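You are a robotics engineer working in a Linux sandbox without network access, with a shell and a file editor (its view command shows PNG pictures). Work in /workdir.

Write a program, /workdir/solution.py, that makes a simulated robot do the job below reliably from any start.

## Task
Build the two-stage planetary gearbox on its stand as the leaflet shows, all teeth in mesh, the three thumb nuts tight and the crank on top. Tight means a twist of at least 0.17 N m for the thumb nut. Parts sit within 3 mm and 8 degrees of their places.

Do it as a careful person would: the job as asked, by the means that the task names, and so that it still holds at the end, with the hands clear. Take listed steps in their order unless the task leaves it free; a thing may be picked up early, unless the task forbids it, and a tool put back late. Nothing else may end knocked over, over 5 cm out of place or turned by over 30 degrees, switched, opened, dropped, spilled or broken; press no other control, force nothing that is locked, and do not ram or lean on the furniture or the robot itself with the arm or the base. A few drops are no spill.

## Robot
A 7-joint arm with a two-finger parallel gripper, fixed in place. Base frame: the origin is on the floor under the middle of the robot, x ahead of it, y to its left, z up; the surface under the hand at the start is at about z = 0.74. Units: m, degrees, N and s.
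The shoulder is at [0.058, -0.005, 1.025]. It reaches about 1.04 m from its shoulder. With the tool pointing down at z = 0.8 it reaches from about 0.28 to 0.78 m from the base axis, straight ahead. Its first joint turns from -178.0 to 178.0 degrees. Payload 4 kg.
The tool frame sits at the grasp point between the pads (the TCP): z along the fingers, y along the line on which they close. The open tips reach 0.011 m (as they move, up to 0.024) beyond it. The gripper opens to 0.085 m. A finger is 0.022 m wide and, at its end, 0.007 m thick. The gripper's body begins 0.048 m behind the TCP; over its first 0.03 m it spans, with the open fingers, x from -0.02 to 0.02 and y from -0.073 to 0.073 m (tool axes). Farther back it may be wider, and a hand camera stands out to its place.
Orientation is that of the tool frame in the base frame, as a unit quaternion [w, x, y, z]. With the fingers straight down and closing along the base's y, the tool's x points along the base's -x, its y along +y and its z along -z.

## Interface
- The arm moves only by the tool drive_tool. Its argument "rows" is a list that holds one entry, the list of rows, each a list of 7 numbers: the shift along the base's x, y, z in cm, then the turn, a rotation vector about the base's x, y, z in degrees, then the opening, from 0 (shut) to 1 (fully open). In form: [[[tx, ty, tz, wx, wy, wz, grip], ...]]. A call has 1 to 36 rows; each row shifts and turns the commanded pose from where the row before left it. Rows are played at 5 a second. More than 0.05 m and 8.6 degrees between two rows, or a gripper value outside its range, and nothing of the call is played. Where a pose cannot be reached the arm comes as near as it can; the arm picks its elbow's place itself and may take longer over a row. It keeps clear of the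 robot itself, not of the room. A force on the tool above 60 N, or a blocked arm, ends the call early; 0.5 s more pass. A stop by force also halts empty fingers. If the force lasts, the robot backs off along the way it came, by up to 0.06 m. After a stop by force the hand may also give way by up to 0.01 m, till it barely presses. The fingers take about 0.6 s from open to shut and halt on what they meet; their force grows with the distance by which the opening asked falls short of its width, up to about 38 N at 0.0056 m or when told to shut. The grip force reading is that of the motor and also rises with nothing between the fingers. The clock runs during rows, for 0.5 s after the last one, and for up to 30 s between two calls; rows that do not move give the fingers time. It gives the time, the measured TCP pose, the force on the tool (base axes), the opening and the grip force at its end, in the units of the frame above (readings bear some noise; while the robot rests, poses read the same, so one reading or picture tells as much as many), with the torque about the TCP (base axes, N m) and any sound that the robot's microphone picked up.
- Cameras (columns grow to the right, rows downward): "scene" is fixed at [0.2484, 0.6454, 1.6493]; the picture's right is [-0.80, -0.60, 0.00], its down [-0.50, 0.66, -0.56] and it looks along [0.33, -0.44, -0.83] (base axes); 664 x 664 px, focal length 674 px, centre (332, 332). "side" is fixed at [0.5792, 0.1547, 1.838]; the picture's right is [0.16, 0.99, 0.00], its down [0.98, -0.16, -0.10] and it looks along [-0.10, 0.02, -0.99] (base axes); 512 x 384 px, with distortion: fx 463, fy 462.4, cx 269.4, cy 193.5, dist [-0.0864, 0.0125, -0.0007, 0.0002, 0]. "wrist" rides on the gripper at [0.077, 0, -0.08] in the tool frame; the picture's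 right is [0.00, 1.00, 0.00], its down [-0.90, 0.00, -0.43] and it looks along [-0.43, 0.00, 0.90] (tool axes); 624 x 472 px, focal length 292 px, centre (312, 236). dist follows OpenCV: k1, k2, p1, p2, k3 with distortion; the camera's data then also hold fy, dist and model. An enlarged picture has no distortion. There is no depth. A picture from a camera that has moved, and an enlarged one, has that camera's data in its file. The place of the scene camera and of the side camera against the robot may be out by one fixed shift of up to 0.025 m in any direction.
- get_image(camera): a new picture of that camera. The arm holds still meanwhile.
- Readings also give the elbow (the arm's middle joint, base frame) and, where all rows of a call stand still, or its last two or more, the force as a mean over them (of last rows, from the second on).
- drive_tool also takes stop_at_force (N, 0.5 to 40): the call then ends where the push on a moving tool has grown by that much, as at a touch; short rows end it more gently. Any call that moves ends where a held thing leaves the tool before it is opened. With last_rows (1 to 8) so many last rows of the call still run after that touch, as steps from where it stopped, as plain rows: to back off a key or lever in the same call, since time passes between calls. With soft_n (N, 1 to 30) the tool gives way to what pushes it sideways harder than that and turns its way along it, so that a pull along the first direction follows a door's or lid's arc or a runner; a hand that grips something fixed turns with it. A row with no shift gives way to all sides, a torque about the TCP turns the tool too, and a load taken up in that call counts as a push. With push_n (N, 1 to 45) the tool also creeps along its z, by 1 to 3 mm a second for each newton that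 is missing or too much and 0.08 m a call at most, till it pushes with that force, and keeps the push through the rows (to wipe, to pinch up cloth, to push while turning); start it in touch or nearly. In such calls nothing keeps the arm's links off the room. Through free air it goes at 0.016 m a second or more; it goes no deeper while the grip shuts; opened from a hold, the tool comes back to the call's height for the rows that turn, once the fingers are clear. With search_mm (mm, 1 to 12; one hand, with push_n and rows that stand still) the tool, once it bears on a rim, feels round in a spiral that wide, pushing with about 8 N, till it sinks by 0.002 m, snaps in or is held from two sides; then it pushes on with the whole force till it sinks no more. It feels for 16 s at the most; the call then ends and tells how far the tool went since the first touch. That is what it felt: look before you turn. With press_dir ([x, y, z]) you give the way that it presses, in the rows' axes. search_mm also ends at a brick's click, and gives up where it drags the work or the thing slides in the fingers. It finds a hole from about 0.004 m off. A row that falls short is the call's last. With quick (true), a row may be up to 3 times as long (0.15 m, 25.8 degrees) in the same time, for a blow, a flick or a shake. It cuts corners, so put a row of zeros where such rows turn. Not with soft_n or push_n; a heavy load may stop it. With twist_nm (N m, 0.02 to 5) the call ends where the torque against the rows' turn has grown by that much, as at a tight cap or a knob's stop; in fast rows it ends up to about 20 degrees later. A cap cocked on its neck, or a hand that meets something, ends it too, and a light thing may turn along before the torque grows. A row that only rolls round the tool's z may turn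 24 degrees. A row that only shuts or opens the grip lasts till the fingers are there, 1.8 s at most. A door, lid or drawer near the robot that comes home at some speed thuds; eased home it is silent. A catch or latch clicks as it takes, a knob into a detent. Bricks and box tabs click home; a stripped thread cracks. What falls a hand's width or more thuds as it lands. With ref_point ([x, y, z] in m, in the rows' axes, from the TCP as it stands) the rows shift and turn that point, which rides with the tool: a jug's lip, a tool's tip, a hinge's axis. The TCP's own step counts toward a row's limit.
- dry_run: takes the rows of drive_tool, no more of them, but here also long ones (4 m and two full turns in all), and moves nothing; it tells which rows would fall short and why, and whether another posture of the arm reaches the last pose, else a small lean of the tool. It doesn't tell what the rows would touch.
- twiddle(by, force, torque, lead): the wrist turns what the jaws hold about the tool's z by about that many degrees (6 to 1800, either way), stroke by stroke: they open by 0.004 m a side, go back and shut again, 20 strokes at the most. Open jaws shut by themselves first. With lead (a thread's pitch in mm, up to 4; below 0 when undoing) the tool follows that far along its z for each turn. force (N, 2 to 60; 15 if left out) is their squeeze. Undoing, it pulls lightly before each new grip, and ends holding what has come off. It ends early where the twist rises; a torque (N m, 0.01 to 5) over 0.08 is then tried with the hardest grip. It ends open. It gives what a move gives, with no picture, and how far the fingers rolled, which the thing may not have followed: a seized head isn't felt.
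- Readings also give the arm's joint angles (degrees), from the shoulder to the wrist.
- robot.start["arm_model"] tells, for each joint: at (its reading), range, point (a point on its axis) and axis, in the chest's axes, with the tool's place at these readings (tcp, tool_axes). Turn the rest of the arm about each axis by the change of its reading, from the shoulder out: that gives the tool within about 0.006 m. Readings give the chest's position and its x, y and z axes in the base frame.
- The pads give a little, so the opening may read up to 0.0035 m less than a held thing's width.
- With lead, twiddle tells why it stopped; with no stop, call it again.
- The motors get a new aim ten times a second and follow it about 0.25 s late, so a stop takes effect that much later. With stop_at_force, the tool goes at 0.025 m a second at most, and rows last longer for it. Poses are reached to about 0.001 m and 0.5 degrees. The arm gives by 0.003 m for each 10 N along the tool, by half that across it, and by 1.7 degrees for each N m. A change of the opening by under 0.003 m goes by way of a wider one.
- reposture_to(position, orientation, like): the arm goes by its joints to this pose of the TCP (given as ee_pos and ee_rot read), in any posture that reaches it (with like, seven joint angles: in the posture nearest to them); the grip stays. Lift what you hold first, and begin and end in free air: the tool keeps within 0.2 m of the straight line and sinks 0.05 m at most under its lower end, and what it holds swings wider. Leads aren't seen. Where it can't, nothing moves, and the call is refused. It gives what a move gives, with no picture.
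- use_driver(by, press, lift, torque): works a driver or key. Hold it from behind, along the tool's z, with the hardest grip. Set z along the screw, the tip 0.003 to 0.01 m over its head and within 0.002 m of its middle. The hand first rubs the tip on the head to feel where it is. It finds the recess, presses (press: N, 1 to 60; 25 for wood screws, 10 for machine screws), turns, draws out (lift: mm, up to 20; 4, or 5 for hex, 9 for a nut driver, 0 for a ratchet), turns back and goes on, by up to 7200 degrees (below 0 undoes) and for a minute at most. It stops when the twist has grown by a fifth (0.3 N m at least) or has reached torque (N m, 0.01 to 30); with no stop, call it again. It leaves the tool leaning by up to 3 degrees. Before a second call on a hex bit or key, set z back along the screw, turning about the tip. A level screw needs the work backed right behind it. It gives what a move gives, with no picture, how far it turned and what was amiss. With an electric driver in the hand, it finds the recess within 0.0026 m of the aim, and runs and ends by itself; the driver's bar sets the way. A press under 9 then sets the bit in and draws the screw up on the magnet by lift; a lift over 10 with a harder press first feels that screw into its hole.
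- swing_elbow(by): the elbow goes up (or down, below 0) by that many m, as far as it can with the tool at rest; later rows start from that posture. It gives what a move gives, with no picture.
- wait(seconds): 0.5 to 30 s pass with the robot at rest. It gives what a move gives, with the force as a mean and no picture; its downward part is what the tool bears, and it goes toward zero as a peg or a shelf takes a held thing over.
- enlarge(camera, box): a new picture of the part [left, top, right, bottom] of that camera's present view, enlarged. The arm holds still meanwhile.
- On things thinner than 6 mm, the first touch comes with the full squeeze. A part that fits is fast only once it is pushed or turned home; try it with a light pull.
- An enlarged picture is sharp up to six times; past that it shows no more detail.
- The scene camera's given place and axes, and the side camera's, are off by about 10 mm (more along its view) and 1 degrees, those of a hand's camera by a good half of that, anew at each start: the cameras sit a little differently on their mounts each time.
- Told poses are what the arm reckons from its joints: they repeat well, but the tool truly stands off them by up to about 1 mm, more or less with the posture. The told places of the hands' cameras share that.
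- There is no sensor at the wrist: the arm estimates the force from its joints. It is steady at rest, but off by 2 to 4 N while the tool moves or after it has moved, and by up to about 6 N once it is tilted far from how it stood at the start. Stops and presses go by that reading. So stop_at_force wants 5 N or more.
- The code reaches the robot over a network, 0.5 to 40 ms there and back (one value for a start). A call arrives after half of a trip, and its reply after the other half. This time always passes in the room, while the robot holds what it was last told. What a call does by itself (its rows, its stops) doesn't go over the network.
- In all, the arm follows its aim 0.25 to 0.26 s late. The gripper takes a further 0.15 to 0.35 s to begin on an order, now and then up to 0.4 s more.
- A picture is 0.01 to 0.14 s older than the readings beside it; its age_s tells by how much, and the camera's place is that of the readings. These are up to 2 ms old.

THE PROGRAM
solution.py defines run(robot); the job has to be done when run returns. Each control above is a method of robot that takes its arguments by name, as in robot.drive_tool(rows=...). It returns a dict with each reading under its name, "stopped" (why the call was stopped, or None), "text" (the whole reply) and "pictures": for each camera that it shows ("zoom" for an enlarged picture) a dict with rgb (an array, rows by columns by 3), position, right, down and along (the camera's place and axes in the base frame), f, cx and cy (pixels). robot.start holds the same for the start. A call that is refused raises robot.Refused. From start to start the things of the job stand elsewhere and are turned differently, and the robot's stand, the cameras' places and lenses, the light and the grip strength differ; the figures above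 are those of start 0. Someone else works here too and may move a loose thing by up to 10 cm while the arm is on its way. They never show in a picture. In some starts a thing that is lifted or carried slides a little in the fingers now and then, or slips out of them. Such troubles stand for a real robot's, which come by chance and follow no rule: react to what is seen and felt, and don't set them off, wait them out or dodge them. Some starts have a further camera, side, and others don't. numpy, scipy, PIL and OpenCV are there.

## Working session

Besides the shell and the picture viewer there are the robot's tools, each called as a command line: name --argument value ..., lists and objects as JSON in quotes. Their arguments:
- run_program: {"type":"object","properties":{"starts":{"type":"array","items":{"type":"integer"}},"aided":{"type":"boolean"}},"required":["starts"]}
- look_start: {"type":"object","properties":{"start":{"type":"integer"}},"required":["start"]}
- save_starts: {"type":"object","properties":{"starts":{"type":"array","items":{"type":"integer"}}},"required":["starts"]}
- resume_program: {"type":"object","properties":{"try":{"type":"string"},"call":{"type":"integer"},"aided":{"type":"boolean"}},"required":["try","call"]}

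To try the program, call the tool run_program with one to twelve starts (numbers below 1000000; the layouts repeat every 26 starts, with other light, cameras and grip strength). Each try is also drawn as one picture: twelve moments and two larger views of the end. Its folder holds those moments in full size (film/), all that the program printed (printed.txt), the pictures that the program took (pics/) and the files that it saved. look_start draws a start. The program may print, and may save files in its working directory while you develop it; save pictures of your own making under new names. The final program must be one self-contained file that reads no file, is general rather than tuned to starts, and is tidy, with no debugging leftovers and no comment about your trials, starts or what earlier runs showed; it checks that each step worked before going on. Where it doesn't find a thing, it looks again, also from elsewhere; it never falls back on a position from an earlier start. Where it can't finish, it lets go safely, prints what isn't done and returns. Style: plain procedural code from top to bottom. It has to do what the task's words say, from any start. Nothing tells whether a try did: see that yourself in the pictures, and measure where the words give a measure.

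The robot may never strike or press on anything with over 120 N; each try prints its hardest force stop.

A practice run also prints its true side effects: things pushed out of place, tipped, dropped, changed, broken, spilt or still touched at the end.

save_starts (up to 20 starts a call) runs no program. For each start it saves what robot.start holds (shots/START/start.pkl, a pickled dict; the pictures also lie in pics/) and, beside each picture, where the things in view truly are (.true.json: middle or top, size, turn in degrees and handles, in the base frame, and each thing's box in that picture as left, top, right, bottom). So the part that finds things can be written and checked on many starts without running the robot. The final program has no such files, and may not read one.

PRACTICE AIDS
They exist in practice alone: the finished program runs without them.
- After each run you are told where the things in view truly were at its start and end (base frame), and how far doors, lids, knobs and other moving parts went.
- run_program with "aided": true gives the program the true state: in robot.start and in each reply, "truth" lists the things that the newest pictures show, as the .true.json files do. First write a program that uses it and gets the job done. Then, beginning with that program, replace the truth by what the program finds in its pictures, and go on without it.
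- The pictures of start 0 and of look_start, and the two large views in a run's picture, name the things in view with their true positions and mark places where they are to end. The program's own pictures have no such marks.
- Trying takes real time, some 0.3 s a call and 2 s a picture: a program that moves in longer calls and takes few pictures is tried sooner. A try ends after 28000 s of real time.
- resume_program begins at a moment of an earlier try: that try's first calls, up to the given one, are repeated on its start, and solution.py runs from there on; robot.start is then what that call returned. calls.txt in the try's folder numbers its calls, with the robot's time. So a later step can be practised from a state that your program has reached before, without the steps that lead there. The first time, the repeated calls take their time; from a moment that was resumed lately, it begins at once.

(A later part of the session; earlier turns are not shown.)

```bash
cd /workdir; wc -l src/*; cat src/a_geom.py src/b_vision.py
```

```text
  226 src/a_geom.py
  232 src/b_vision.py
  293 src/c_motion.py
  257 src/d_find.py
   75 src/dev.py
  176 src/e_stray.py
  271 src/f_handle.py
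  247 src/g_build.py
   37 src/w_run.py
   19 src/x_acc.py
   24 src/x_build.py
    7 src/x_drop.py
    4 src/x_drop3.py
   56 src/x_nut.py
   15 src/x_survey.py
 1939 total
"""Builds the two-stage planetary gearbox on its stand, in the order of the leaflet.

Units are mm, degrees and N.  A pose is a pair (position, rotation matrix).
The hand frame is the tool frame turned so that its z points up along the wrist;
the hand camera is on its +x side and the fingers close along its y.
The stand frame has its origin on the axle, on top of the blue disc, with x toward the leaflet.
Things are found by fitting the edges of their shapes to pictures of the hand camera.
"""
from itertools import product

import cv2
import numpy as np
from scipy.ndimage import gaussian_filter
from scipy.spatial import cKDTree
from scipy.spatial.transform import Rotation

UP = np.array([0.0, 0.0, 1.0])
TOOL_TO_HAND = np.diag([1.0, -1.0, -1.0])

TABLE = -22.9           # table top, in the stand frame
STUD_CIRCLE = 68.0
STUD_TIP = 61.2
AXLE_TIP = 70.2
PIN_CIRCLE = 30.0
PIN_TIP = 23.8          # above the carrier's underside
STUDS = (0, 120, 240)
EITHER_WAY_UP = ("spacer", "ring")

arm = {}                # the robot, its last reading and its calibration
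cell = {}               # the stand, the leaflet, the loose parts and the built ones
models = {}             # edge models of all things


# ---------------------------------------------------------------- geometry

def unit(v):
    return v / np.maximum(np.linalg.norm(v, axis=-1, keepdims=True), 1e-12)


def wrap(angle, period=360.0):
    return (angle + period / 2) % period - period / 2


def bearing(v):
    return float(np.degrees(np.arctan2(v[1], v[0])))


def rotation(vector):
    return Rotation.from_rotvec(vector, degrees=True).as_matrix()


def turn_between(R0, R1):
    return Rotation.from_matrix(R1 @ R0.T).as_rotvec(degrees=True)


def rot_z(angle):
    return rotation([0, 0, angle])


def lean(R):
    """The rotation vector that tips the vertical over to the frame's z axis."""
    axis = np.cross(UP, R[:, 2])
    return unit(axis) * np.degrees(np.arctan2(np.linalg.norm(axis), R[2, 2]))


def tipped(R):
    return float(np.degrees(np.arccos(np.clip(R[2, 2], -1, 1))))


def heading(R):
    return bearing((rotation(-lean(R)) @ R)[:, 0])


def pose(x=0.0, y=0.0, z=0.0, yaw=0.0, pitch=0.0):
    return np.array([x, y, z], float), rot_z(yaw) @ rotation([0, pitch, 0])


def chain(*poses):
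    p, R = poses[0]
    for q, Q in poses[1:]:
        p, R = p + R @ q, R @ Q
    return p, R


def inverse(a):
    return -a[1].T @ a[0], a[1].T


def apply(a, points):
    return np.asarray(points, float) @ a[1].T + a[0]


def shifted(a, shift):
    return a[0] + shift, a[1]


def turned(a, angle):
    return a[0], rot_z(angle) @ a[1]


def spun(a, angle):
    """The pose turned about its own z axis."""
    return a[0], a[1] @ rot_z(angle)


def nudged(a, change):
    """The pose shifted by change[:3] and turned about its origin by change[3:6]."""
    return a[0] + change[:3], rotation(change[3:6]) @ a[1]


# ---------------------------------------------------------------- shapes
# A solid is a stack of (outline, z); an outline that runs clockwise is a hole.

def circle(r, corners=48, x=0.0, turn=0.0):
    a = np.radians(turn + np.arange(corners) * 360 / corners)
    return np.c_[x + r * np.cos(a), r * np.sin(a)]


def rectangle(x0, x1, half):
    return np.array([[x1, -half], [x1, half], [x0, half], [x0, -half]], float)


def rounded_bar(x0, x1, half):
    a = np.radians(np.linspace(-90, 90, 13))
    return np.r_[np.c_[x1 + half * np.cos(a), half * np.sin(a)], [[x0, half], [x0, -half]]]


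def prism(outline, z0, z1):
    return [(outline, z0), (outline, z1)]


def lathe(profile, corners=48, x=0.0, turn=0.0):
    return [(circle(r, corners, x, turn), z) for r, z in profile]


def bore(r, height, corners=32, x=0.0, turn=0.0):
    return prism(circle(r, corners, x, turn)[::-1], 0, height)


def around(solid, count):
    turns = [rot_z(i * 360 / count)[:2, :2] for i in range(count)]
    return [[(outline @ R.T, z) for outline, z in solid] for R in turns]


def tooth(flank, height):
    """A tooth from its (radius, half width) pairs, with a roof at either end."""
    outline = np.array([(r, -w) for r, w in flank] + flank[::-1], float)
    ridge = outline * [1, 0.33]
    return [(ridge, 0), (outline, 1.6), (outline, height - 1.6), (ridge, height)]


def shapes():
    """The solids of each thing, listed so that later ones cover earlier ones."""
    gear = around(tooth([(11.6, 1.7), (13.6, 1.95), (15.3, 1.6), (17.1, 0.55)], 10), 12)
    gear.append(prism(circle(11.9), 0, 10))
    a = np.radians(np.arange(112) * 360 / 112)
    knurl = circle(1, 112) * (12.05 + 0.42 * np.cos(14 * a))[:, None]
    return {
        "planet": gear + [lathe([(7.5, 10), (7.5, 19.6), (7.1, 20)]), bore(3.82, 20)],
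        "sun": gear + [prism(circle(10), 10, 21.5),
                       lathe([(8.1, 21.5), (8.1, 28), (6.43, 29.85)], 6), bore(3.3, 29.85)],
        "spacer": [lathe([(7.1, 0), (7.48, 0.4), (7.48, 19.6), (7.1, 20)]), bore(3.42, 20)],
        "nut": [prism(circle(6.5, 32), 0, 3.5),
                [(knurl * 0.97, 3.5), (knurl, 3.85), (knurl, 13.2), (knurl * 0.97, 13.55)],
                bore(3.33, 13.55)],
        "carrier": around(prism(rounded_bar(9, PIN_CIRCLE, 7), 0, 7.5), 3)
        + [prism(circle(13), 0, 7.5), bore(8.65, 7.5, 6)]
        + around(lathe([(3.5, 7.5), (3.5, 21.8), (1.96, PIN_TIP)], 24, PIN_CIRCLE), 3),
        "crank": [prism(rounded_bar(-20, 36, 7), 0, 7.5), prism(circle(13), 0, 7.5),
                  bore(8.65, 7.5, 6, turn=30), lathe([(11, 0), (11, 15.8), (10.1, 16.8)], x=-26),
                  lathe([(6.5, 7.5), (6.5, 31.9), (5.55, 32.8)], x=36)],
        "ring": around(prism(rectangle(52, 64, 7), 0, 9.8), 3)
        + around(prism(circle(8.9, 32, STUD_CIRCLE), 0, 9.8), 3)
        + [prism(circle(57.05, 96), 0, 9.8), bore(47.9, 9.8, 96)]
        + around(bore(3.4, 9.8, 24, STUD_CIRCLE), 3)
        + around(tooth([(43.1, 0.74), (45.5, 2.1), (47.9, 3.45)], 9.8), 36),
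        "stand": [prism(rectangle(-90.2, 92, 105.05), TABLE, -4.7), prism(circle(40.1, 96), -4.7, 0),
                  prism(circle(6.1, 32), 0, 7.05),
                  lathe([(3, 7.05), (3, AXLE_TIP - 2.1), (1.5, AXLE_TIP)], 24)]
        + around(prism(circle(10.05, 48, STUD_CIRCLE), -4.7, 8), 3)
        + around(lathe([(3, 8), (3, STUD_TIP - 1.5), (2.05, STUD_TIP)], 24, STUD_CIRCLE), 3),
        "leaflet": [[(rectangle(0, 2, 210), 2), (rectangle(150, 152, 210), 262)]],
    }


def make_model(solids):
    """Samples the edges of the solids, and maps their tops and bottoms to tell what they hide."""
    span = max(np.abs(outline).max() for solid in solids for outline, _ in solid) + 2
    grid = max(0.2, span / 400)
    top = np.full((int(2 * span / grid),) * 2, -99, np.float32)
    bottom = -top
    edges = []
    for solid in solids:
        here = np.array([np.c_[outline, np.full(len(outline), z)] for outline, z in solid])
        after = np.roll(here, -1, axis=1)
        sides = unit(np.cross((after - here)[:-1] + (after - here)[1:], np.diff(here + after, axis=0)))
        lid = np.broadcast_to(UP, here[:1].shape)
        faces = np.concatenate([-lid, sides, lid])
        crease = np.zeros(here.shape[:2] + (1,))
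        crease[[0, -1]] = 1
        edges.append(np.dstack([here, after, faces[:-1], faces[1:], crease]))
        hollow = np.cross(here[0], after[0])[:, 2].sum() < 0
        if not hollow:
            edges.append(np.dstack([here[:-1], here[1:], sides, np.roll(sides, 1, axis=1), crease[1:] * 0]))
        for low, high in zip(here[:-1], here[1:]):
            for level in np.linspace(low, high, 5):
                corners = np.int32((level[:, :2] + span) / grid * 16)
                inside = cv2.fillPoly(np.zeros(top.shape, np.uint8), [corners], 1, shift=4) > 0
                top[inside] = -99 if hollow else level[0, 2]
                bottom[inside] = np.minimum(bottom[inside], level[0, 2])
    edges = np.concatenate([e.reshape(-1, 13) for e in edges])
    lengths = np.linalg.norm(edges[:, 3:6] - edges[:, :3], axis=1)
    counts = np.maximum(1, np.round(lengths / max(0.6, span / 70))).astype(int)
    share = np.concatenate([(np.arange(n) + 0.5) / n for n in counts])[:, None]
    edges = np.repeat(edges, counts, axis=0)
    along = edges[:, 3:6] - edges[:, :3]
    points = edges[:, :3] + share * along
    rows, cols = np.nonzero(top[::10, ::10] > -99)
    surface = np.c_[cols * 10 * grid - span, rows * 10 * grid - span, top[rows * 10, cols * 10]]
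    cloud = np.r_[surface, points]
    cloud = cloud[np.unique(np.round(cloud / 1.5), axis=0, return_index=True)[1]]
    return {"points": points, "along": unit(along), "below": edges[:, 6:9], "above": edges[:, 9:12],
            "crease": edges[:, 12] > 0, "top": top, "bottom": bottom, "span": span, "grid": grid,
            "box": np.array([points.min(axis=0), points.max(axis=0)]), "height": float(top.max()),
            "cloud": cloud, "middle": cloud.mean(axis=0)}


# ---------------------------------------------------------------- fitting shapes to pictures

def make_view(picture):
    """A picture with its camera's pose as told, and colours weighted to play shadows down."""
    axes = np.array([picture["right"], picture["down"], picture["along"]], float).T
    smooth = cv2.GaussianBlur(np.float32(picture["rgb"]), (0, 0), 0.8)
    grey = smooth.mean(axis=2, keepdims=True)
    return {"pose": (np.array(picture["position"]) * 1000, Rotation.from_matrix(axes).as_matrix()),
            "f": picture["f"], "centre": np.array([picture["cx"], picture["cy"]]) - 0.5,
            "rgb": smooth, "image": grey * 0.6 + (smooth - grey) * 1.5}


def seen_from(frame, view):
    return dict(view, pose=chain(inverse(frame), view["pose"]))


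def project(view, points):
    q = (points - view["pose"][0]) @ view["pose"][1]
    return q[..., :2] / np.maximum(q[..., 2:], 1e-3) * view["f"] + view["centre"]


def back_project(view, pixels, z):
    """Where the rays through the pixels meet the level z."""
    flat = (np.asarray(pixels, float) - view["centre"]) / view["f"]
    rays = np.concatenate([flat, np.ones_like(flat[..., :1])], axis=-1) @ view["pose"][1].T
    return view["pose"][0] + rays * (z - view["pose"][0][2]) / np.minimum(rays[..., 2:], -1e-3)


def pixels_per_mm(view, point):
    return view["f"] / np.linalg.norm(point - view["pose"][0])


def in_picture(view, pixels):
    return ((pixels > 3) & (pixels < np.array(view["rgb"].shape[1::-1]) - 4)).all(axis=-1)


def within(model, points, depth):
    """Which points, given in the model's frame, lie at least so deep inside it."""
    cells = np.round((points[..., :2] + model["span"]) / model["grid"]).astype(int)
    cols, rows = np.moveaxis(np.clip(cells, 0, len(model["top"]) - 1), -1, 0)
    return (model["top"][rows, cols] > points[..., 2] + depth) & (model["bottom"][rows, cols] < points[..., 2] - depth)


def hidden_by(model, points, eye):
    """Which points the model hides from the eye; both are given in the model's frame."""
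    rays = eye - points + 1e-9
    bounds = (model["box"][:, None] - points) / rays
    first, last = np.maximum(bounds.min(axis=0).max(axis=1), 0), bounds.max(axis=0).min(axis=1)
    hidden = first < last
    shares = first[hidden, None] + np.linspace(0, 1, 60) ** 1.5 * (last - first)[hidden, None]
    hidden[hidden] = within(model, points[hidden, None] + rays[hidden, None] * shares[..., None], 0.02).any(axis=1)
    return hidden


def hidden_by_fingers(view, points):
    """Which points, in the view's frame, lie behind the fingers."""
    if "fingers" not in view:
        return np.zeros(len(points), bool)
    pixels = np.round(project(view, points)).astype(int)
    size = np.array(view["fingers"].shape[::-1]) - 1
    cols, rows = np.clip(pixels, 0, size).T
    depth = (points - view["pose"][0]) @ view["pose"][1][:, 2]
    return depth > view["fingers"][rows, cols]


def in_sight(view, points, others=()):
    """Which points the picture shows, with neither the fingers nor the other things in front."""
    shown = in_picture(view, project(view, points)) & ~hidden_by_fingers(view, points)
    for other in others:
        back = inverse(other["pose"])
        shown &= ~hidden_by(models[other["kind"]], apply(back, points + UP), apply(back, view["pose"][0]))
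    return shown


def visible_edges(view, model, where, others=(), most=900):
    """Edge points and their directions, in the model's frame, that the view should show."""
    eye = apply(inverse(where), view["pose"][0])
    sight = eye - model["points"]
    below = (model["below"] * sight).sum(axis=1) > 0
    above = (model["above"] * sight).sum(axis=1) > 0
    index = np.flatnonzero((below != above) | (model["crease"] & above))
    index = index[np.linspace(0, len(index) - 1, min(len(index), 2 * most)).astype(int)]
    normals = model["below"][index] + model["above"][index]
    beside = model["points"][index] + 2.2 * model["grid"] * unit(normals * [1, 1, 0])
    shown = ~hidden_by(model, beside - 0.1 * np.sign(normals) * UP, eye)
    index = index[shown][in_sight(view, apply(where, beside[shown]), others)]
    return model["points"][index], model["along"][index]


def edge_pixels(view, where, points, along):
    """Pixels of the edge points, and the edges' normals in the picture."""
    pixels = project(view, apply(where, points))
    run = unit(project(view, apply(where, points + 0.2 * along)) - pixels)
    return pixels, np.c_[run[:, 1], -run[:, 0]]


def sample(image, pixels):
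    at = np.float32(pixels)
    return cv2.remap(image, at[..., 0], at[..., 1], cv2.INTER_LINEAR, borderMode=cv2.BORDER_REPLICATE)


def find_edges(view, pixels, normals, reach):
    """How far along each normal the picture has an edge, and a weight for its strength."""
    steps = np.arange(-np.ceil(reach) - 2, np.ceil(reach) + 2.1, 0.5)
    line = pixels[:, None] + steps[:, None] * normals[:, None]
    sideways = np.c_[-normals[:, 1], normals[:, 0]][:, None]
    profile = sum(sample(view["image"], line + s * sideways) for s in (-1.2, 0, 1.2)) / 3
    slope = np.linalg.norm(profile[:, 2:] - profile[:, :-2], axis=2)
    before, at, after = slope[:, :-2], slope[:, 1:-1], slope[:, 2:]
    steps = steps[2:-2]
    merit = np.sqrt(at) * ((at > before) & (at >= after)) * np.exp(-(steps / reach) ** 2)
    best = np.arange(len(pixels)), merit.argmax(axis=1)
    bend = np.minimum(before[best] - 2 * at[best] + after[best], -1e-6)
    offsets = steps[best[1]] + 0.25 * (before[best] - after[best]) / bend
    weights = np.clip((at[best] - 1.5) / 5, 0, 1) * (np.abs(offsets) < reach) * (merit[best] > 0)
    return np.where(weights > 0, offsets, 0), weights


def edge_field(view, blur):
    """The direction of the picture's edges as a doubled angle, whatever their contrast."""
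    gx = cv2.Sobel(view["image"], cv2.CV_32F, 1, 0) / 8
    gy = cv2.Sobel(view["image"], cv2.CV_32F, 0, 1) / 8
    xx, yy, xy = (gx * gx).sum(axis=2), (gy * gy).sum(axis=2), (gx * gy).sum(axis=2)
    field = np.dstack([xx - yy, 2 * xy]) / (xx + yy + 12)[..., None]
    return cv2.GaussianBlur(field, (0, 0), blur)


def agreement(field, pixels, normals):
    """How well the picture's edges run along the given ones: about 0 by chance, at most 1."""
    doubled = np.c_[normals[:, 0] ** 2 - normals[:, 1] ** 2, 2 * normals[:, 0] * normals[:, 1]]
    return (sample(field, pixels.reshape(-1, len(normals), 2)) * doubled).sum(axis=2).mean(axis=1)


def spread(radius, step):
    return np.arange(-round(radius / step), round(radius / step) + 1) * step


def shift_grid(step, x=0.0, y=0.0, z=0.0):
    return np.stack(np.meshgrid(spread(x, step), spread(y, step), spread(z, step)), axis=-1).reshape(-1, 3)


def rank_poses(views, kind, guesses, shifts, step, others=(), most=250):
    """Each guessed pose with the shift that suits the pictures' edges best, the best pose first."""
    fields = [edge_field(view, max(0.8, 0.5 * step * pixels_per_mm(view, guesses[0][0]))) for view in views]
    ranked = []
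    for where in guesses:
        scores = np.zeros(len(shifts))
        for view, field in zip(views, fields):
            points, along = visible_edges(view, models[kind], where, others, most)
            if len(points) > most / 10:
                normals = edge_pixels(view, where, points, along)[1]
                scores += agreement(field, project(view, apply(where, points) + shifts[:, None]), normals)
        ranked.append((scores.max(), shifted(where, shifts[scores.argmax()] * scores.any())))
    return [where for _, where in sorted(ranked, key=lambda entry: -entry[0])]


def match_edges(view, kind, where, reach, others=()):
    points, along = visible_edges(view, models[kind], where, others)
    if len(points) < 25:
        return None
    pixels, normals = edge_pixels(view, where, points, along)
    offsets, weights = find_edges(view, pixels, normals, reach)
    return {"points": points, "pixels": pixels + offsets[:, None] * normals, "normals": normals,
            "weights": weights, "close": (np.abs(offsets) < 1.2) * np.minimum(1, 2 * weights)}


def edge_errors(view, where, match):
    return ((project(view, apply(where, match["points"])) - match["pixels"]) * match["normals"]).sum(axis=1)


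def robust_fit(errors, weights, start, slack, scale, rounds=4):
    """Minimises errors(x), in pixels, ignoring outliers and keeping x within about slack of zero."""
    x = np.array(start, float)
    prior = 1 / np.array(slack, float) ** 2
    for _ in range(rounds):
        now = errors(x)
        slopes = np.array([errors(x + 1e-3 * e) - now for e in np.eye(len(x))]).T / 1e-3
        w = weights / (1 + (now / scale) ** 2)
        x -= np.linalg.solve((slopes.T * w) @ slopes + np.diag(prior), (slopes.T * w) @ now + prior * x)
    return x


def refine(views, kind, guess, slack, reach=1.0, others=()):
    """Fits a pose to pictures; gives the share of its edges that show in them, and the pose."""
    def matched(reaches):
        found = [match_edges(view, kind, nudged(guess, change), r, others) for view, r in zip(views, reaches)]
        return [(view, match) for view, match in zip(views, found) if match]

    def errors(x):
        return np.concatenate([edge_errors(view, nudged(guess, x), match) for view, match in pairs])

    change = np.zeros(6)
    scales = np.array([pixels_per_mm(view, guess[0]) for view in views])
    for share, least in ((1, 2.5), (0.6, 2), (0.35, 1.8), (0.2, 1.5)):
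        reaches = np.maximum(share * reach * scales, least)
        pairs = matched(reaches)
        if not pairs:
            return 0.0, guess
        weights = np.concatenate([match["weights"] for _, match in pairs])
        change = robust_fit(errors, weights * 150 / len(weights), change, slack, max(0.4, reaches.mean() / 4))
    close = [match["close"] for _, match in matched([2.0] * len(views))]
    return (float(np.concatenate(close).mean()) if close else 0.0), nudged(guess, change)


SYMMETRY = {"planet": 30, "sun": 60, "spacer": 360, "nut": 360 / 14, "carrier": 120,
            "ring": 120, "crank": 360, "stand": 360, "leaflet": 360}


def locate(view, kind, guess, radius, swing, others=(), slack=(5, 5, 1, 0.2, 0.2, 10), rise=0.0):
    """Finds a thing that stands within radius, rise and swing (a turn about z) of the guess."""
    size = models[kind]["span"]
    step = max(radius / 8, 0.6, 1.2 / pixels_per_mm(view, guess[0]))
    swing = 0 if kind == "spacer" else min(swing, SYMMETRY[kind] / 2)
    while True:
        turn = np.degrees(1.5 * step / size)
        guesses = [turned(guess, a) for a in spread(swing, turn)]
        guess = rank_poses([view], kind, guesses, shift_grid(step, radius, radius, rise), step, others)[0]
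        if step < max(0.9, 1.5 / pixels_per_mm(view, guess[0])):
            return refine([view], kind, guess, slack, 1.5 * step, others)
        radius, rise, swing, step = 1.5 * step, min(rise, 2 * step), min(swing, 1.2 * turn), step / 2.2


def hexagon_checked(views, where):
    """A sun's teeth look the same every 30 degrees; its hexagon tells which turn is the true one."""
    def shown(view, option):
        points, along = visible_edges(view, models["sun"], option)
        top = points[:, 2] > 22
        pixels, normals = edge_pixels(view, option, points[top], along[top])
        return agreement(edge_field(view, 0.8), pixels, normals)[0] if top.sum() > 9 else 0

    return max([where, spun(where, 30)], key=lambda option: sum(shown(view, option) for view in views))
```

```bash
cd /workdir; cat src/c_motion.py src/d_find.py
```

```text
# ---------------------------------------------------------------- the arm

def call(control, **arguments):
    try:
        reply = getattr(arm["robot"], control)(**arguments)
    except arm["robot"].Refused as refusal:
        print("The robot refused", control, "-", refusal)
        return {"stopped": "refused"}
    dev_call(control, arguments, reply)  # DEV
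    if "ee_pos" in reply:
        arm["reading"] = reply
    return reply


def hand():
    w, x, y, z = arm["reading"]["ee_rot"]
    return np.array(arm["reading"]["ee_pos"]) * 1000, Rotation.from_quat([x, y, z, w]).as_matrix() @ TOOL_TO_HAND


def width():
    return arm["reading"]["width"] * 1000


def in_hand():
    """The held part, if any, as a list of things with their present pose."""
    return [dict(arm["held"], pose=chain(hand(), arm["held"]["pose"]))] if arm["held"] else []


def finger_tip(gap):
    """How far the finger tips reach past the TCP: they swing on links as they open."""
    return 57.5 * np.sqrt(1 - ((gap / 2 - 5.5) / 57.5) ** 2) - 33.3


def pad_corners(gap):
    """The corners of the finger tips, in the hand frame."""
    return np.array([(x, y * (gap / 2 + 7), -finger_tip(gap)) for x in (-11, 11) for y in (-1, 1)])


def start_arm(robot):
    start = robot.start
    arm.update(robot=robot, reading=start, opening=1.0, mount=pose(), held=None)
    joints = np.array(start["arm_model"]["point"]) * 1000
    arm["shoulder"] = np.array(start["chest position"]) * 1000 + [joints[0, 0], joints[0, 1], joints[1, 2]]
    arm["links"] = np.linalg.norm([joints[3] - joints[1], joints[5] - joints[3],
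                                   np.array(start["arm_model"]["tcp"]) * 1000 - joints[5]], axis=1)
    arm["aim"] = hand()
    arm["lens"] = make_view(start["pictures"]["wrist"])
    arm["camera"] = chain(inverse(hand()), arm["lens"]["pose"])


def wrist_offset(where):
    return where[0] + arm["links"][2] * where[1][:, 2] - arm["shoulder"]


def roll(where):
    """About the angle of the last joint: 0 with the camera on the side away from the robot."""
    return wrap(heading(where[1]) - bearing(wrist_offset(where)))


def in_reach(where, spare=12.0, most_roll=180.0):
    """Whether the arm gets to a pose with its elbow up and its wrist bent the usual way."""
    upper, fore, _ = arm["links"]
    wrist = wrist_offset(where)
    distance = np.linalg.norm(wrist)
    if not 280 < distance < upper + fore - spare or np.hypot(*wrist[:2]) < 215:
        return False
    line = wrist / distance
    along = (distance ** 2 + upper ** 2 - fore ** 2) / (2 * distance)
    forearm = unit(wrist - along * line - np.sqrt(upper ** 2 - along ** 2) * unit(UP - line[2] * line))
    bend = np.cross(where[1][:, 2], forearm)
    return bool(forearm @ where[1][:, 2] < np.cos(np.radians(72)) and bend @ unit(np.cross(UP, line)) > 0.08
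                and abs(bearing((bend @ where[1])[[1, 0]])) <= most_roll)


def usable(where, spare=12.0):
    return in_reach(where, spare, 160) and abs(roll(where)) < 155


def blend(a, b, shares, roll_a=None):
    """Poses between a and b, turning the way round that the last joint allows."""
    turn_a = bearing(wrist_offset(a)) + (roll(a) if roll_a is None else roll_a)
    turn_b = bearing(wrist_offset(b)) + roll(b)
    lean_a, lean_b = lean(a[1]), lean(b[1])
    return [(a[0] + s * (b[0] - a[0]),
             rotation(lean_a + s * (lean_b - lean_a)) @ rot_z(turn_a + s * (turn_b - turn_a))) for s in shares]


def present_roll():
    joint = arm["reading"]["joint angles"][6]
    return joint + wrap(roll(hand()) - joint)


def play(track, **options):
    """Takes the hand through the poses, five a second; tells why it didn't get there, if it didn't."""
    for first in range(0, len(track), 36):
        poses = [arm["aim"]] + track[first:first + 36]
        rows = [[float(v) for v in (*(b[0] - a[0]) / 10, *turn_between(a[1], b[1]), arm["opening"])]
                for a, b in zip(poses, poses[1:])]
        stopped = call("drive_tool", rows=[rows], **options)["stopped"]
        # The hand rests a little off its aim; part of that lasts, and part is chance.
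        off = np.r_[hand()[0] - poses[-1][0], turn_between(poses[-1][1], hand()[1])]
        stopped = stopped or (np.linalg.norm(off) > 6 and "fell short")
        arm["aim"] = nudged(poses[-1], off * (1 if stopped else 0.4))
        if stopped:
            return stopped
    return None


def move(target, stride=40.0, rest=1, swing=7.5, **options):
    """Moves the hand in a straight line, easing in and out; stride and swing limit each step."""
    track = blend(arm["aim"], target, np.linspace(0, 1, 9), present_roll())
    turn = sum(np.linalg.norm(turn_between(a[1], b[1])) for a, b in zip(track, track[1:]))
    count = int(max(np.linalg.norm(target[0] - arm["aim"][0]) / stride, turn / swing)) + 1
    shares = np.r_[np.arange(count) + 0.5, count] / count if count > 1 else [1]
    return play(blend(arm["aim"], target, shares, present_roll()) + [target] * rest, **options)


def slide(shift, stride=12.0, **options):
    """Shifts the hand without turning it."""
    count = int(np.linalg.norm(shift) / stride) + 1
    return play([shifted(arm["aim"], share * shift) for share in np.r_[np.arange(count) + 0.5, count] / count], **options)


def set_fingers(gap):
    arm["opening"] = float(np.clip(gap / 85, 0, 1))
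    play([arm["aim"]] * 3)


def camera_at(where):
    return dict(arm["lens"], pose=chain(where, arm["camera"], arm["mount"]))


def finger_depths(view, gap):
    """For each pixel, the depth from which on the fingers hide things."""
    depths = np.full(view["rgb"].shape[:2], np.inf, np.float32)
    view = seen_from(hand(), view)
    tip = -finger_tip(gap)
    for x, inner, outer, low, high in ((11.5, 0, 7.5, -0.5, 38), (8, 6, 14, 6, 40), (14, 0, 36, 36, 60),
                                       (20, -4, 62, 56, 75)):
        for side in (-1, 1):
            for level in np.arange(low, high, 4.0):
                box = np.array([(a, side * (gap / 2 + b), tip + c)
                                for a in (-x, x) for b in (inner, outer) for c in (level, min(high, level + 4))])
                depth = ((box - view["pose"][0]) @ view["pose"][1][:, 2]).min()
                outline = cv2.convexHull(np.int32(np.clip(project(view, box), -9999, 9999)))
                cv2.fillConvexPoly(depths, outline, float(depth))
    return depths


def look(point=None, size=None):
    """A picture of the hand camera: all of it, or the part about size wide around a point."""
    if point is None:
        picture = call("get_image", camera="wrist")["pictures"]["wrist"]
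    else:
        camera = camera_at(hand())
        full = np.array(camera["rgb"].shape[1::-1])
        depth = (point - camera["pose"][0]) @ camera["pose"][1][:, 2]
        half = full / 2 * np.clip(size * camera["f"] / depth / full[1], 1 / 6, 1)
        middle = np.clip(project(camera, point), half, full - half)
        box = [int(round(v)) for v in (*(middle - half), *(middle + half))]
        picture = call("enlarge", camera="wrist", box=box)["pictures"]["zoom"]
    view = make_view(picture)
    view["told"] = view["pose"]
    view["pose"] = chain(view["told"], arm["mount"])
    view["fingers"] = finger_depths(view, width())
    dev_view(view, picture)  # DEV
    return view


# ---------------------------------------------------------------- keeping clear

def hand_spheres(gap):
    """Spheres (x, y, z, radius) that cover the fingers, the cameras and the wrist."""
    tip, half = -finger_tip(gap), gap / 2
    finger = [(x, half + 3.5, tip + h, 3.8) for x in (-7.5, -2.5, 2.5, 7.5) for h in (3.5, 9)]
    finger += [(x, half + 6.5, tip + h, 7) for x in (-5, 5) for h in (16, 26)]
    finger += [(x, half + 9, tip + 40, 11) for x in (-5, 5)]
    finger += [(0, half + 22, tip + 53, 14), (0, 48, 50, 19), (0, 53, 68, 21), (60, 28, 165, 30)]
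    middle = [(0, 0, 75, 30), (0, 0, 110, 45), (83, 0, 93, 31), (-60, 0, 130, 35),
              (0, 0, 170, 48), (0, 0, 240, 48), (0, 0, 310, 55)]
    return np.array(finger + [(x, -y, z, r) for x, y, z, r in finger] + middle, float)


def obstacles(skip=None):
    """A search tree of points on the stand, the leaflet, the parts and the back of the table."""
    things = [p for p in cell["loose"] + cell["built"] if p is not skip]
    clouds = [apply(p["pose"], models[p["kind"]]["cloud"]) for p in things]
    clouds.append(apply(cell["stand"], models["stand"]["cloud"]))
    slant, across = (g.ravel() for g in np.meshgrid(np.linspace(0, 1, 40), np.linspace(-212, 212, 55)))
    clouds.append(apply(cell["leaflet"], np.c_[150 * slant, across, 262 * slant]))
    depths = [apply(inverse(cell["stand"]), p["pose"][0])[0] for p in cell["loose"]]
    back = max([235.0] + [d + 45 for d in depths])
    x, y, h = (g.ravel() for g in np.meshgrid([0, 25, 50], np.arange(-700, 500, 15), np.linspace(0, 1, 9)))
    clouds.append(apply(cell["stand"], np.c_[back + x, y, TABLE + h * np.where(y < -500, 250, 110)]))
    return cKDTree(np.concatenate(clouds))


def clearance(tree, poses, gap, load=None):
    """The least room that the hand, and a part held in it, have at any of the poses."""
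    spheres = hand_spheres(gap)
    if load is not None:
        points = apply(load["pose"], models[load["kind"]]["cloud"])
        points = points[::max(1, len(points) // 120)]
        spheres = np.r_[spheres, np.c_[points, np.full(len(points), 2.0)]]
    centres = np.array([apply(p, spheres[:, :3]) for p in poses])
    room = np.minimum(tree.query(centres, distance_upper_bound=110)[0], 110) - spheres[:, 3]
    above_table = centres[..., 2] - spheres[:, 3] - table_level()
    return float(min(room.min(), above_table[:, spheres[:, 3] > 10].min()))


def table_level():
    return cell["stand"][0][2] + TABLE


def routes(start, goal):
    """Ways from start to goal, from the straight one to those higher up and farther from the leaflet."""
    yield [goal]
    for rise in (0, 40, 80, 130):
        level = max(start[0][2], goal[0][2]) + rise
        for limit in (np.inf, 20, -70):
            for first, last in ((0, 1), (0, 0.6), (0.4, 1), (0.3, 0.7)):
                vias = []
                for share, R in ((first, start[1]), (last, goal[1])):
                    point = apply(inverse(cell["stand"]), start[0] + share * (goal[0] - start[0]))
                    point = apply(cell["stand"], [min(point[0], limit), point[1], point[2]])
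                    vias.append((np.array([point[0], point[1], level]), R))
                yield vias + [goal]


def right_the_wrist():
    """Takes the arm back to its first posture, high above the work."""
    start = arm["robot"].start
    home = np.array(start["ee_pos"]) * 1000
    slide(max(0, home[2] - hand()[0][2]) * UP, 30)
    slide(home - hand()[0], 30)
    call("reposture_to", position=start["ee_pos"], orientation=start["ee_rot"], like=start["joint angles"])
    arm["aim"] = hand()


def travel(goal):
    """Takes the hand to a pose in free air by the first route with room enough."""
    if arm["reading"]["joint angles"][5] < -5:
        right_the_wrist()
    tree, start = obstacles(), hand()
    gap, load = max(width(), 85 * arm["opening"]), arm["held"]
    wanted = min(18, clearance(tree, [start, goal], gap, load) - 1)
    best = (-np.inf, [goal])
    for route in routes(start, goal):
        track, first_roll = [], present_roll()
        for a, b in zip([start] + route, route):
            count = int(np.linalg.norm(b[0] - a[0]) / 15 + abs(roll(b) - first_roll) / 10) + 2
            track += blend(a, b, np.linspace(0, 1, count)[1:], first_roll)
            first_roll = roll(b)
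        room = clearance(tree, track, gap, load)
        if not all(in_reach(p, 4) for p in track[2:]):
            room = min(room, wanted) - 15
        if room > best[0]:
            best = (room, route)
        if room >= wanted:
            break
    log("travel", len(best[1]), "room", round(best[0], 1), "wanted", round(wanted, 1))  # DEV
    for where in best[1]:
        here = hand()
        if where is goal or np.linalg.norm(where[0] - here[0]) + np.linalg.norm(turn_between(here[1], where[1])) > 3:
            stopped = move(where, 30 if load else 45, rest=1 if where is goal else 0)
            if stopped:
                return stopped
    return None


def aim_camera(point, distance, yaw, tilt, slant=10.0):
    """The hand pose that has the point on the camera ray which runs at slant to the fingers."""
    R = pose(yaw=yaw, pitch=-tilt)[1]
    ray = rotation([0, slant, 0]) @ -UP
    return point - R @ (arm["camera"][0] + distance * ray), R


def viewpoint(point, distance, yaw=None, tilts=(0, 10, 20, 30, 40, 50), slant=10.0):
    """A free hand pose from which the camera sees the point, as near to the given yaw as may be."""
    yaw = heading(hand()[1]) if yaw is None else yaw
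    tree = obstacles()
    options = []
    for rank, tilt in enumerate(tilts):
        for turn in np.arange(-180, 180, 20):
            where = aim_camera(point, distance, yaw + turn, tilt, slant)
            if usable(where):
                options.append((25 * rank + abs(turn) / 2, len(options), where))
    for _, _, where in sorted(options):
        if clearance(tree, [where], width(), arm["held"]) > 20:
            return where
    return None


# ---------------------------------------------------------------- finding the stand

def find_disc(view, level):
    """Where a picture shows the stand's solid blue disc, or None."""
    grid = np.stack(np.meshgrid(np.arange(-200, 1000, 2.0), np.arange(-900, 900, 2.0), [level]), axis=-1)[:, :, 0]
    pixels = project(view, grid)
    red, green, blue = np.moveaxis(sample(view["rgb"], pixels), 2, 0)
    mask = (blue > 1.4 * red + 10) & (blue > 1.3 * green) & in_picture(view, pixels)
    radius = 2 * np.hypot(*np.mgrid[-25:26, -25:26])
    kernel = 1.0 * (radius < 38) - ((radius > 43) & (radius < 50))
    score = cv2.filter2D(np.float32(mask), -1, kernel / (radius < 38).sum())
    return grid[np.unravel_index(score.argmax(), score.shape)] if score.max() > 0.62 else None


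def stand_sightings(level):
    """Rough places of the stand: from the first pictures, then from looks around the table."""
    for name in ("scene", "wrist", "side"):
        if name in arm["robot"].start["pictures"]:
            yield find_disc(make_view(arm["robot"].start["pictures"][name]), level)
    for direction in (0, 40, -40):
        move(chain(pose(yaw=direction), pose(450, 0, level + 320, pitch=-20)), rest=2)
        yield find_disc(look(), level)


def find_stand():
    """Sets a first pose of the stand, from a picture taken right above it."""
    level = 740 - TABLE
    for place in stand_sightings(level):
        if place is None:
            continue
        outward = bearing(place - arm["shoulder"])
        move(aim_camera(place, 340, outward + np.sign(present_roll()) * 70, 0), rest=2)
        view = look(place, 290)
        place = find_disc(view, level)
        if place is not None:
            score, where = locate(view, "stand", pose(*place, outward), 10, 60, slack=(9, 9, 9, 0.5, 0.5, 9))
            dev_fit("stand", view, "stand", where, score)  # DEV
            if score > 0.45:
                cell["stand"] = pose(*where[0], heading(where[1]))
                cell["leaflet"] = chain(cell["stand"], pose(115, -20, TABLE))
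                return True
    return False


def calibrate():
    """Looks at the stand from many sides, to find both its pose and how the camera sits on the hand."""
    first = cell["stand"]
    outward = bearing(first[0] - arm["shoulder"])
    side = np.sign(present_roll())
    views, matches, found = [], [], np.zeros(10)

    def solved(x):
        return nudged(pose(), x[:6]), nudged(first, np.r_[x[6:9], 0, 0, x[9]])

    def mounted(view, x):
        return dict(view, pose=chain(view["told"], solved(x)[0]))

    def errors(x):
        return np.concatenate([edge_errors(mounted(v, x), solved(x)[1], m) for v, m in zip(views, matches)])

    def solve(x):
        weights = np.concatenate([m["weights"] for m in matches]) * 0.05
        for scale in (30, 5, 1):
            x = robust_fit(errors, weights, x, [6] * 3 + [0.7] * 3 + [20] * 3 + [3], scale)
        arm["mount"], cell["stand"] = solved(x)
        return x

    for turn, tilt, distance in ((140, 0, 240), (80, -25, 240), (70, 25, 250), (0, 0, 230), (0, 30, 260),
                                 (-70, 25, 250), (-80, -25, 240), (-140, 0, 240)):
        target = cell["stand"][0] + 15 * UP
        where = viewpoint(target, distance, outward + side * turn, (tilt, tilt / 2, 0), 14)
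        if where is None or travel(where):
            continue
        view = look(target, 185)
        doubt = 14 if len(views) < 4 else 5
        score, seen = locate(view, "stand", cell["stand"], doubt, 1, slack=(9, 9, 9, 1, 1, 3), rise=doubt / 2)
        dev_fit("cal", view, "stand", seen, score)  # DEV
        if score > 0.6:
            views.append(view)
            matches.append(match_edges(view, "stand", seen, 1.5))
            found = solve(found)
    log("calibration", found, "median", np.median(np.abs(errors(found))), cell["stand"][0], heading(cell["stand"][1]))  # DEV
    return len(views) >= 5 and np.median(np.abs(errors(found))) < 1.0


def find_leaflet():
    """Finds where the leaflet stands, for the hand to keep clear of it."""
    guess = chain(cell["stand"], pose(122, -25, TABLE))
    for turn in (0, 40, -40):
        where = viewpoint(guess[0], 400, heading(guess[1]) + turn, (30, 20, 40))
        if where is not None and not travel(where):
            view = look()
            score, seen = locate(view, "leaflet", guess, 48, 5, slack=(9, 9, 1, 0.2, 2, 3))
            dev_fit("leaflet", view, "leaflet", seen, score)  # DEV
            if score > 0.5:
                cell["leaflet"] = seen
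                return


# ---------------------------------------------------------------- finding the parts

NEEDED = {"carrier": 2, "ring": 2, "planet": 6, "sun": 2, "spacer": 3, "nut": 3, "crank": 1}
COLOUR = {"carrier": "white", "ring": "blue", "planet": "red", "sun": "yellow", "spacer": "dark",
          "nut": "yellow", "crank": "orange"}
# The radii between which an upright part shows its colour, and the least share that it fills there.
PATCHES = {"blue": (46, 57, 0.4), "orange": (0, 36, 0.15), "red": (0, 15, 0.3), "yellow": (0, 13, 0.3),
           "white": (8, 30, 0.15), "dark": (0, 8, 0.33)}


def on_plate(points):
    x, y, _ = np.moveaxis(apply(inverse(cell["stand"]), points), -1, 0)
    return (np.abs(x - 1) < 91) & (np.abs(y) < 105)


def on_table(points):
    x, y, _ = np.moveaxis(apply(inverse(cell["stand"]), points), -1, 0)
    return (np.abs(x) < 330) & (np.abs(y) < 600)


def ground_level(point):
    return cell["stand"][0][2] - 4.7 if on_plate(point) else table_level()


def body(thing):
    return apply(thing["pose"], models[thing["kind"]]["cloud"])


def fixed_things():
    return cell["built"] + [{"kind": "stand", "pose": cell["stand"]}]


def forget(part):
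    cell["loose"] = [p for p in cell["loose"] if p is not part]


def count(kind):
    return sum(p["kind"] == kind for p in cell["loose"] + cell["built"] + in_hand())


def cover(view, clouds, margin):
    """The pixels that clouds of points cover, with a margin in mm."""
    mask = np.zeros(view["rgb"].shape[:2], np.uint8)
    for points in clouds:
        radius = int(np.ceil((margin + 1) * pixels_per_mm(view, points.mean(axis=0))))
        for pixel in np.clip(project(view, points), -9999, 9999):
            cv2.circle(mask, (int(pixel[0]), int(pixel[1])), radius, 1, -1)
    return mask


def taken_up(view, clouds):
    """The pixels that show the fingers, the leaflet or the given clouds."""
    mask = np.float32(np.isfinite(view["fingers"]) | cover(view, clouds, 1.5))
    card = apply(cell["leaflet"], [(150 * h, y, 262 * h) for h in (0, 0.3, 1) for y in (-212, 212)])
    card = card[(card - view["pose"][0]) @ view["pose"][1][:, 2] > 20]
    if len(card) > 2:
        cv2.fillConvexPoly(mask, cv2.convexHull(np.int32(np.clip(project(view, card), -9999, 9999))), 1.0)
    return mask


def colour_masks(rgb, scale):
    """Where each colour shows in a picture with scale pixels to the mm, in which the table is plain grey."""
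    def disc(size):
        return cv2.getStructuringElement(cv2.MORPH_ELLIPSE, (int(size * scale / 2) * 2 + 1,) * 2)

    hue, saturation, value = np.moveaxis(cv2.cvtColor(np.float32(rgb), cv2.COLOR_RGB2HSV), -1, 0)
    hue, coloured = wrap(hue), (saturation > 0.3) & (value > 0.2)
    plain = cv2.dilate(np.uint8(coloured & (value > 0.3)), disc(7)) == 0
    return {"blue": coloured & (np.abs(hue + 130) < 25) & (saturation > 0.42),
            "red": coloured & (np.abs(hue + 3) < 13), "orange": coloured & (np.abs(hue - 17) < 8),
            "yellow": coloured & (np.abs(hue - 47) < 20),
            "white": ~coloured & (value > 1.17 * cv2.morphologyEx(value, cv2.MORPH_OPEN, disc(31))),
            "dark": plain & (value < 0.68 * np.minimum(1.1, cv2.morphologyEx(value, cv2.MORPH_CLOSE, disc(31))))}


def colour_maps(view):
    """A map of the table in steps of 1 mm, and for each colour where the picture shows it unexplained."""
    corners = back_project(view, np.array([[0, 0], [624, 0], [0, 472], [624, 472]]), table_level())
    corners = np.clip(corners[:, :2], view["pose"][0][:2] - 400, view["pose"][0][:2] + 400)
    x, y = (np.arange(low, high) for low, high in zip(corners.min(axis=0), corners.max(axis=0)))
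    grid = np.stack(np.meshgrid(x, y, [table_level() + 9]), axis=-1)[:, :, 0]
    grid[on_plate(grid), 2] = cell["stand"][0][2] + 4
    pixels = project(view, grid)
    shown = in_picture(view, pixels) & on_table(grid)
    shown &= sample(taken_up(view, map(body, cell["loose"] + cell["built"] + in_hand())), pixels) < 0.5
    rgb, table = sample(view["rgb"], pixels), shown & ~on_plate(grid)
    if table.sum() > 20000 or "grey" not in cell:
        cell["grey"] = np.median(rgb[table], axis=0)
    return grid, {colour: np.float32(mask & shown) for colour, mask in colour_masks(rgb / cell["grey"], 1).items()}


def well_seen(view, part, others=()):
    return in_sight(view, body(part), others).mean() > 0.75


def spot_parts(view):
    """The upright parts that a picture shows beside the known ones."""
    grid, maps = colour_maps(view)
    pixels, found = project(view, grid), []
    for colour, (inner, outer, share) in PATCHES.items():
        radius = np.hypot(*np.mgrid[-outer - 12:outer + 13, -outer - 12:outer + 13])
        inside, outside = (radius >= inner) & (radius <= outer), np.abs(radius - outer - 9) < 3
        kernel = np.float32(inside / inside.sum() - (colour in ("white", "dark")) * outside / outside.sum())
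        for _ in range(10):
            filled = cv2.filter2D(maps[colour], -1, kernel, borderType=cv2.BORDER_CONSTANT)
            filled = cv2.GaussianBlur(filled, (0, 0), 2)
            if filled.max() < share:
                break
            place = grid[np.unravel_index(filled.argmax(), filled.shape)]
            guess = pose(place[0], place[1], ground_level(place))
            score, where, kind = max(((*locate(view, kind, guess, 16 if outer > 20 else 8, 180), kind)
                                      for kind in COLOUR if COLOUR[kind] == colour), key=lambda fit: fit[0])
            dev_fit("spot", view, kind, where, score, quiet=True)  # DEV
            maps[colour][np.linalg.norm(grid - place, axis=-1) < outer + 4] = 0
            part = {"kind": kind, "pose": pose(*where[0][:2], ground_level(place), heading(where[1]))}
            if score > 0.66 and well_seen(view, part):
                found.append(part)
                taken = sample(cover(view, [body(part)], 2), pixels) > 0
                for mask in maps.values():
                    mask[taken] = 0
    return found


def note_parts(view):
    """Brings the list of loose parts up to date with a picture."""
    for part in cell["loose"]:
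        if well_seen(view, part, fixed_things() + in_hand()):
            if refine([view], part["kind"], part["pose"], (3, 3, 1, 0.2, 0.2, 5), 3)[0] < 0.45:
                log("GONE", part["kind"], part["pose"][0])  # DEV
                forget(part)
    for part in spot_parts(view):
        cell["loose"] = [p for p in cell["loose"] if np.linalg.norm(p["pose"][0] - part["pose"][0]) > 12] + [part]


def look_over(point, turn=0.0):
    """Notes the upright parts around a point of the table; gives the picture, or None."""
    where = viewpoint(point, 330, heading(cell["stand"][1]) + turn, (10, 20, 30, 40, 50), 12)
    if where is None or travel(where):
        return None
    view = look(point, 290)
    note_parts(view)
    return view


def survey_points():
    """Points all over the table, in three rounds, each with a turn of the camera."""
    rounds = ((0, ((20, -170), (110, -350), (-120, -340), (-120, -110), (-120, 110), (-120, 330), (110, 330), (20, 170))),
              (70, ((160, 250), (0, 430), (-90, 220), (-150, 0), (0, 0), (-90, -220), (0, -470), (160, -260))),
              (-70, ((170, -450), (0, -280), (-180, -480), (-200, -200), (-200, 200), (-180, 450), (0, 280), (170, 450))))
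    return [(apply(cell["stand"], [x, y, TABLE]), turn) for turn, points in rounds for x, y in points]


def survey():
    """Looks over the table, and again from elsewhere, until all parts are found."""
    for point, turn in survey_points():
        if any(count(kind) < needed for kind, needed in NEEDED.items()):
            look_over(point, turn)
```

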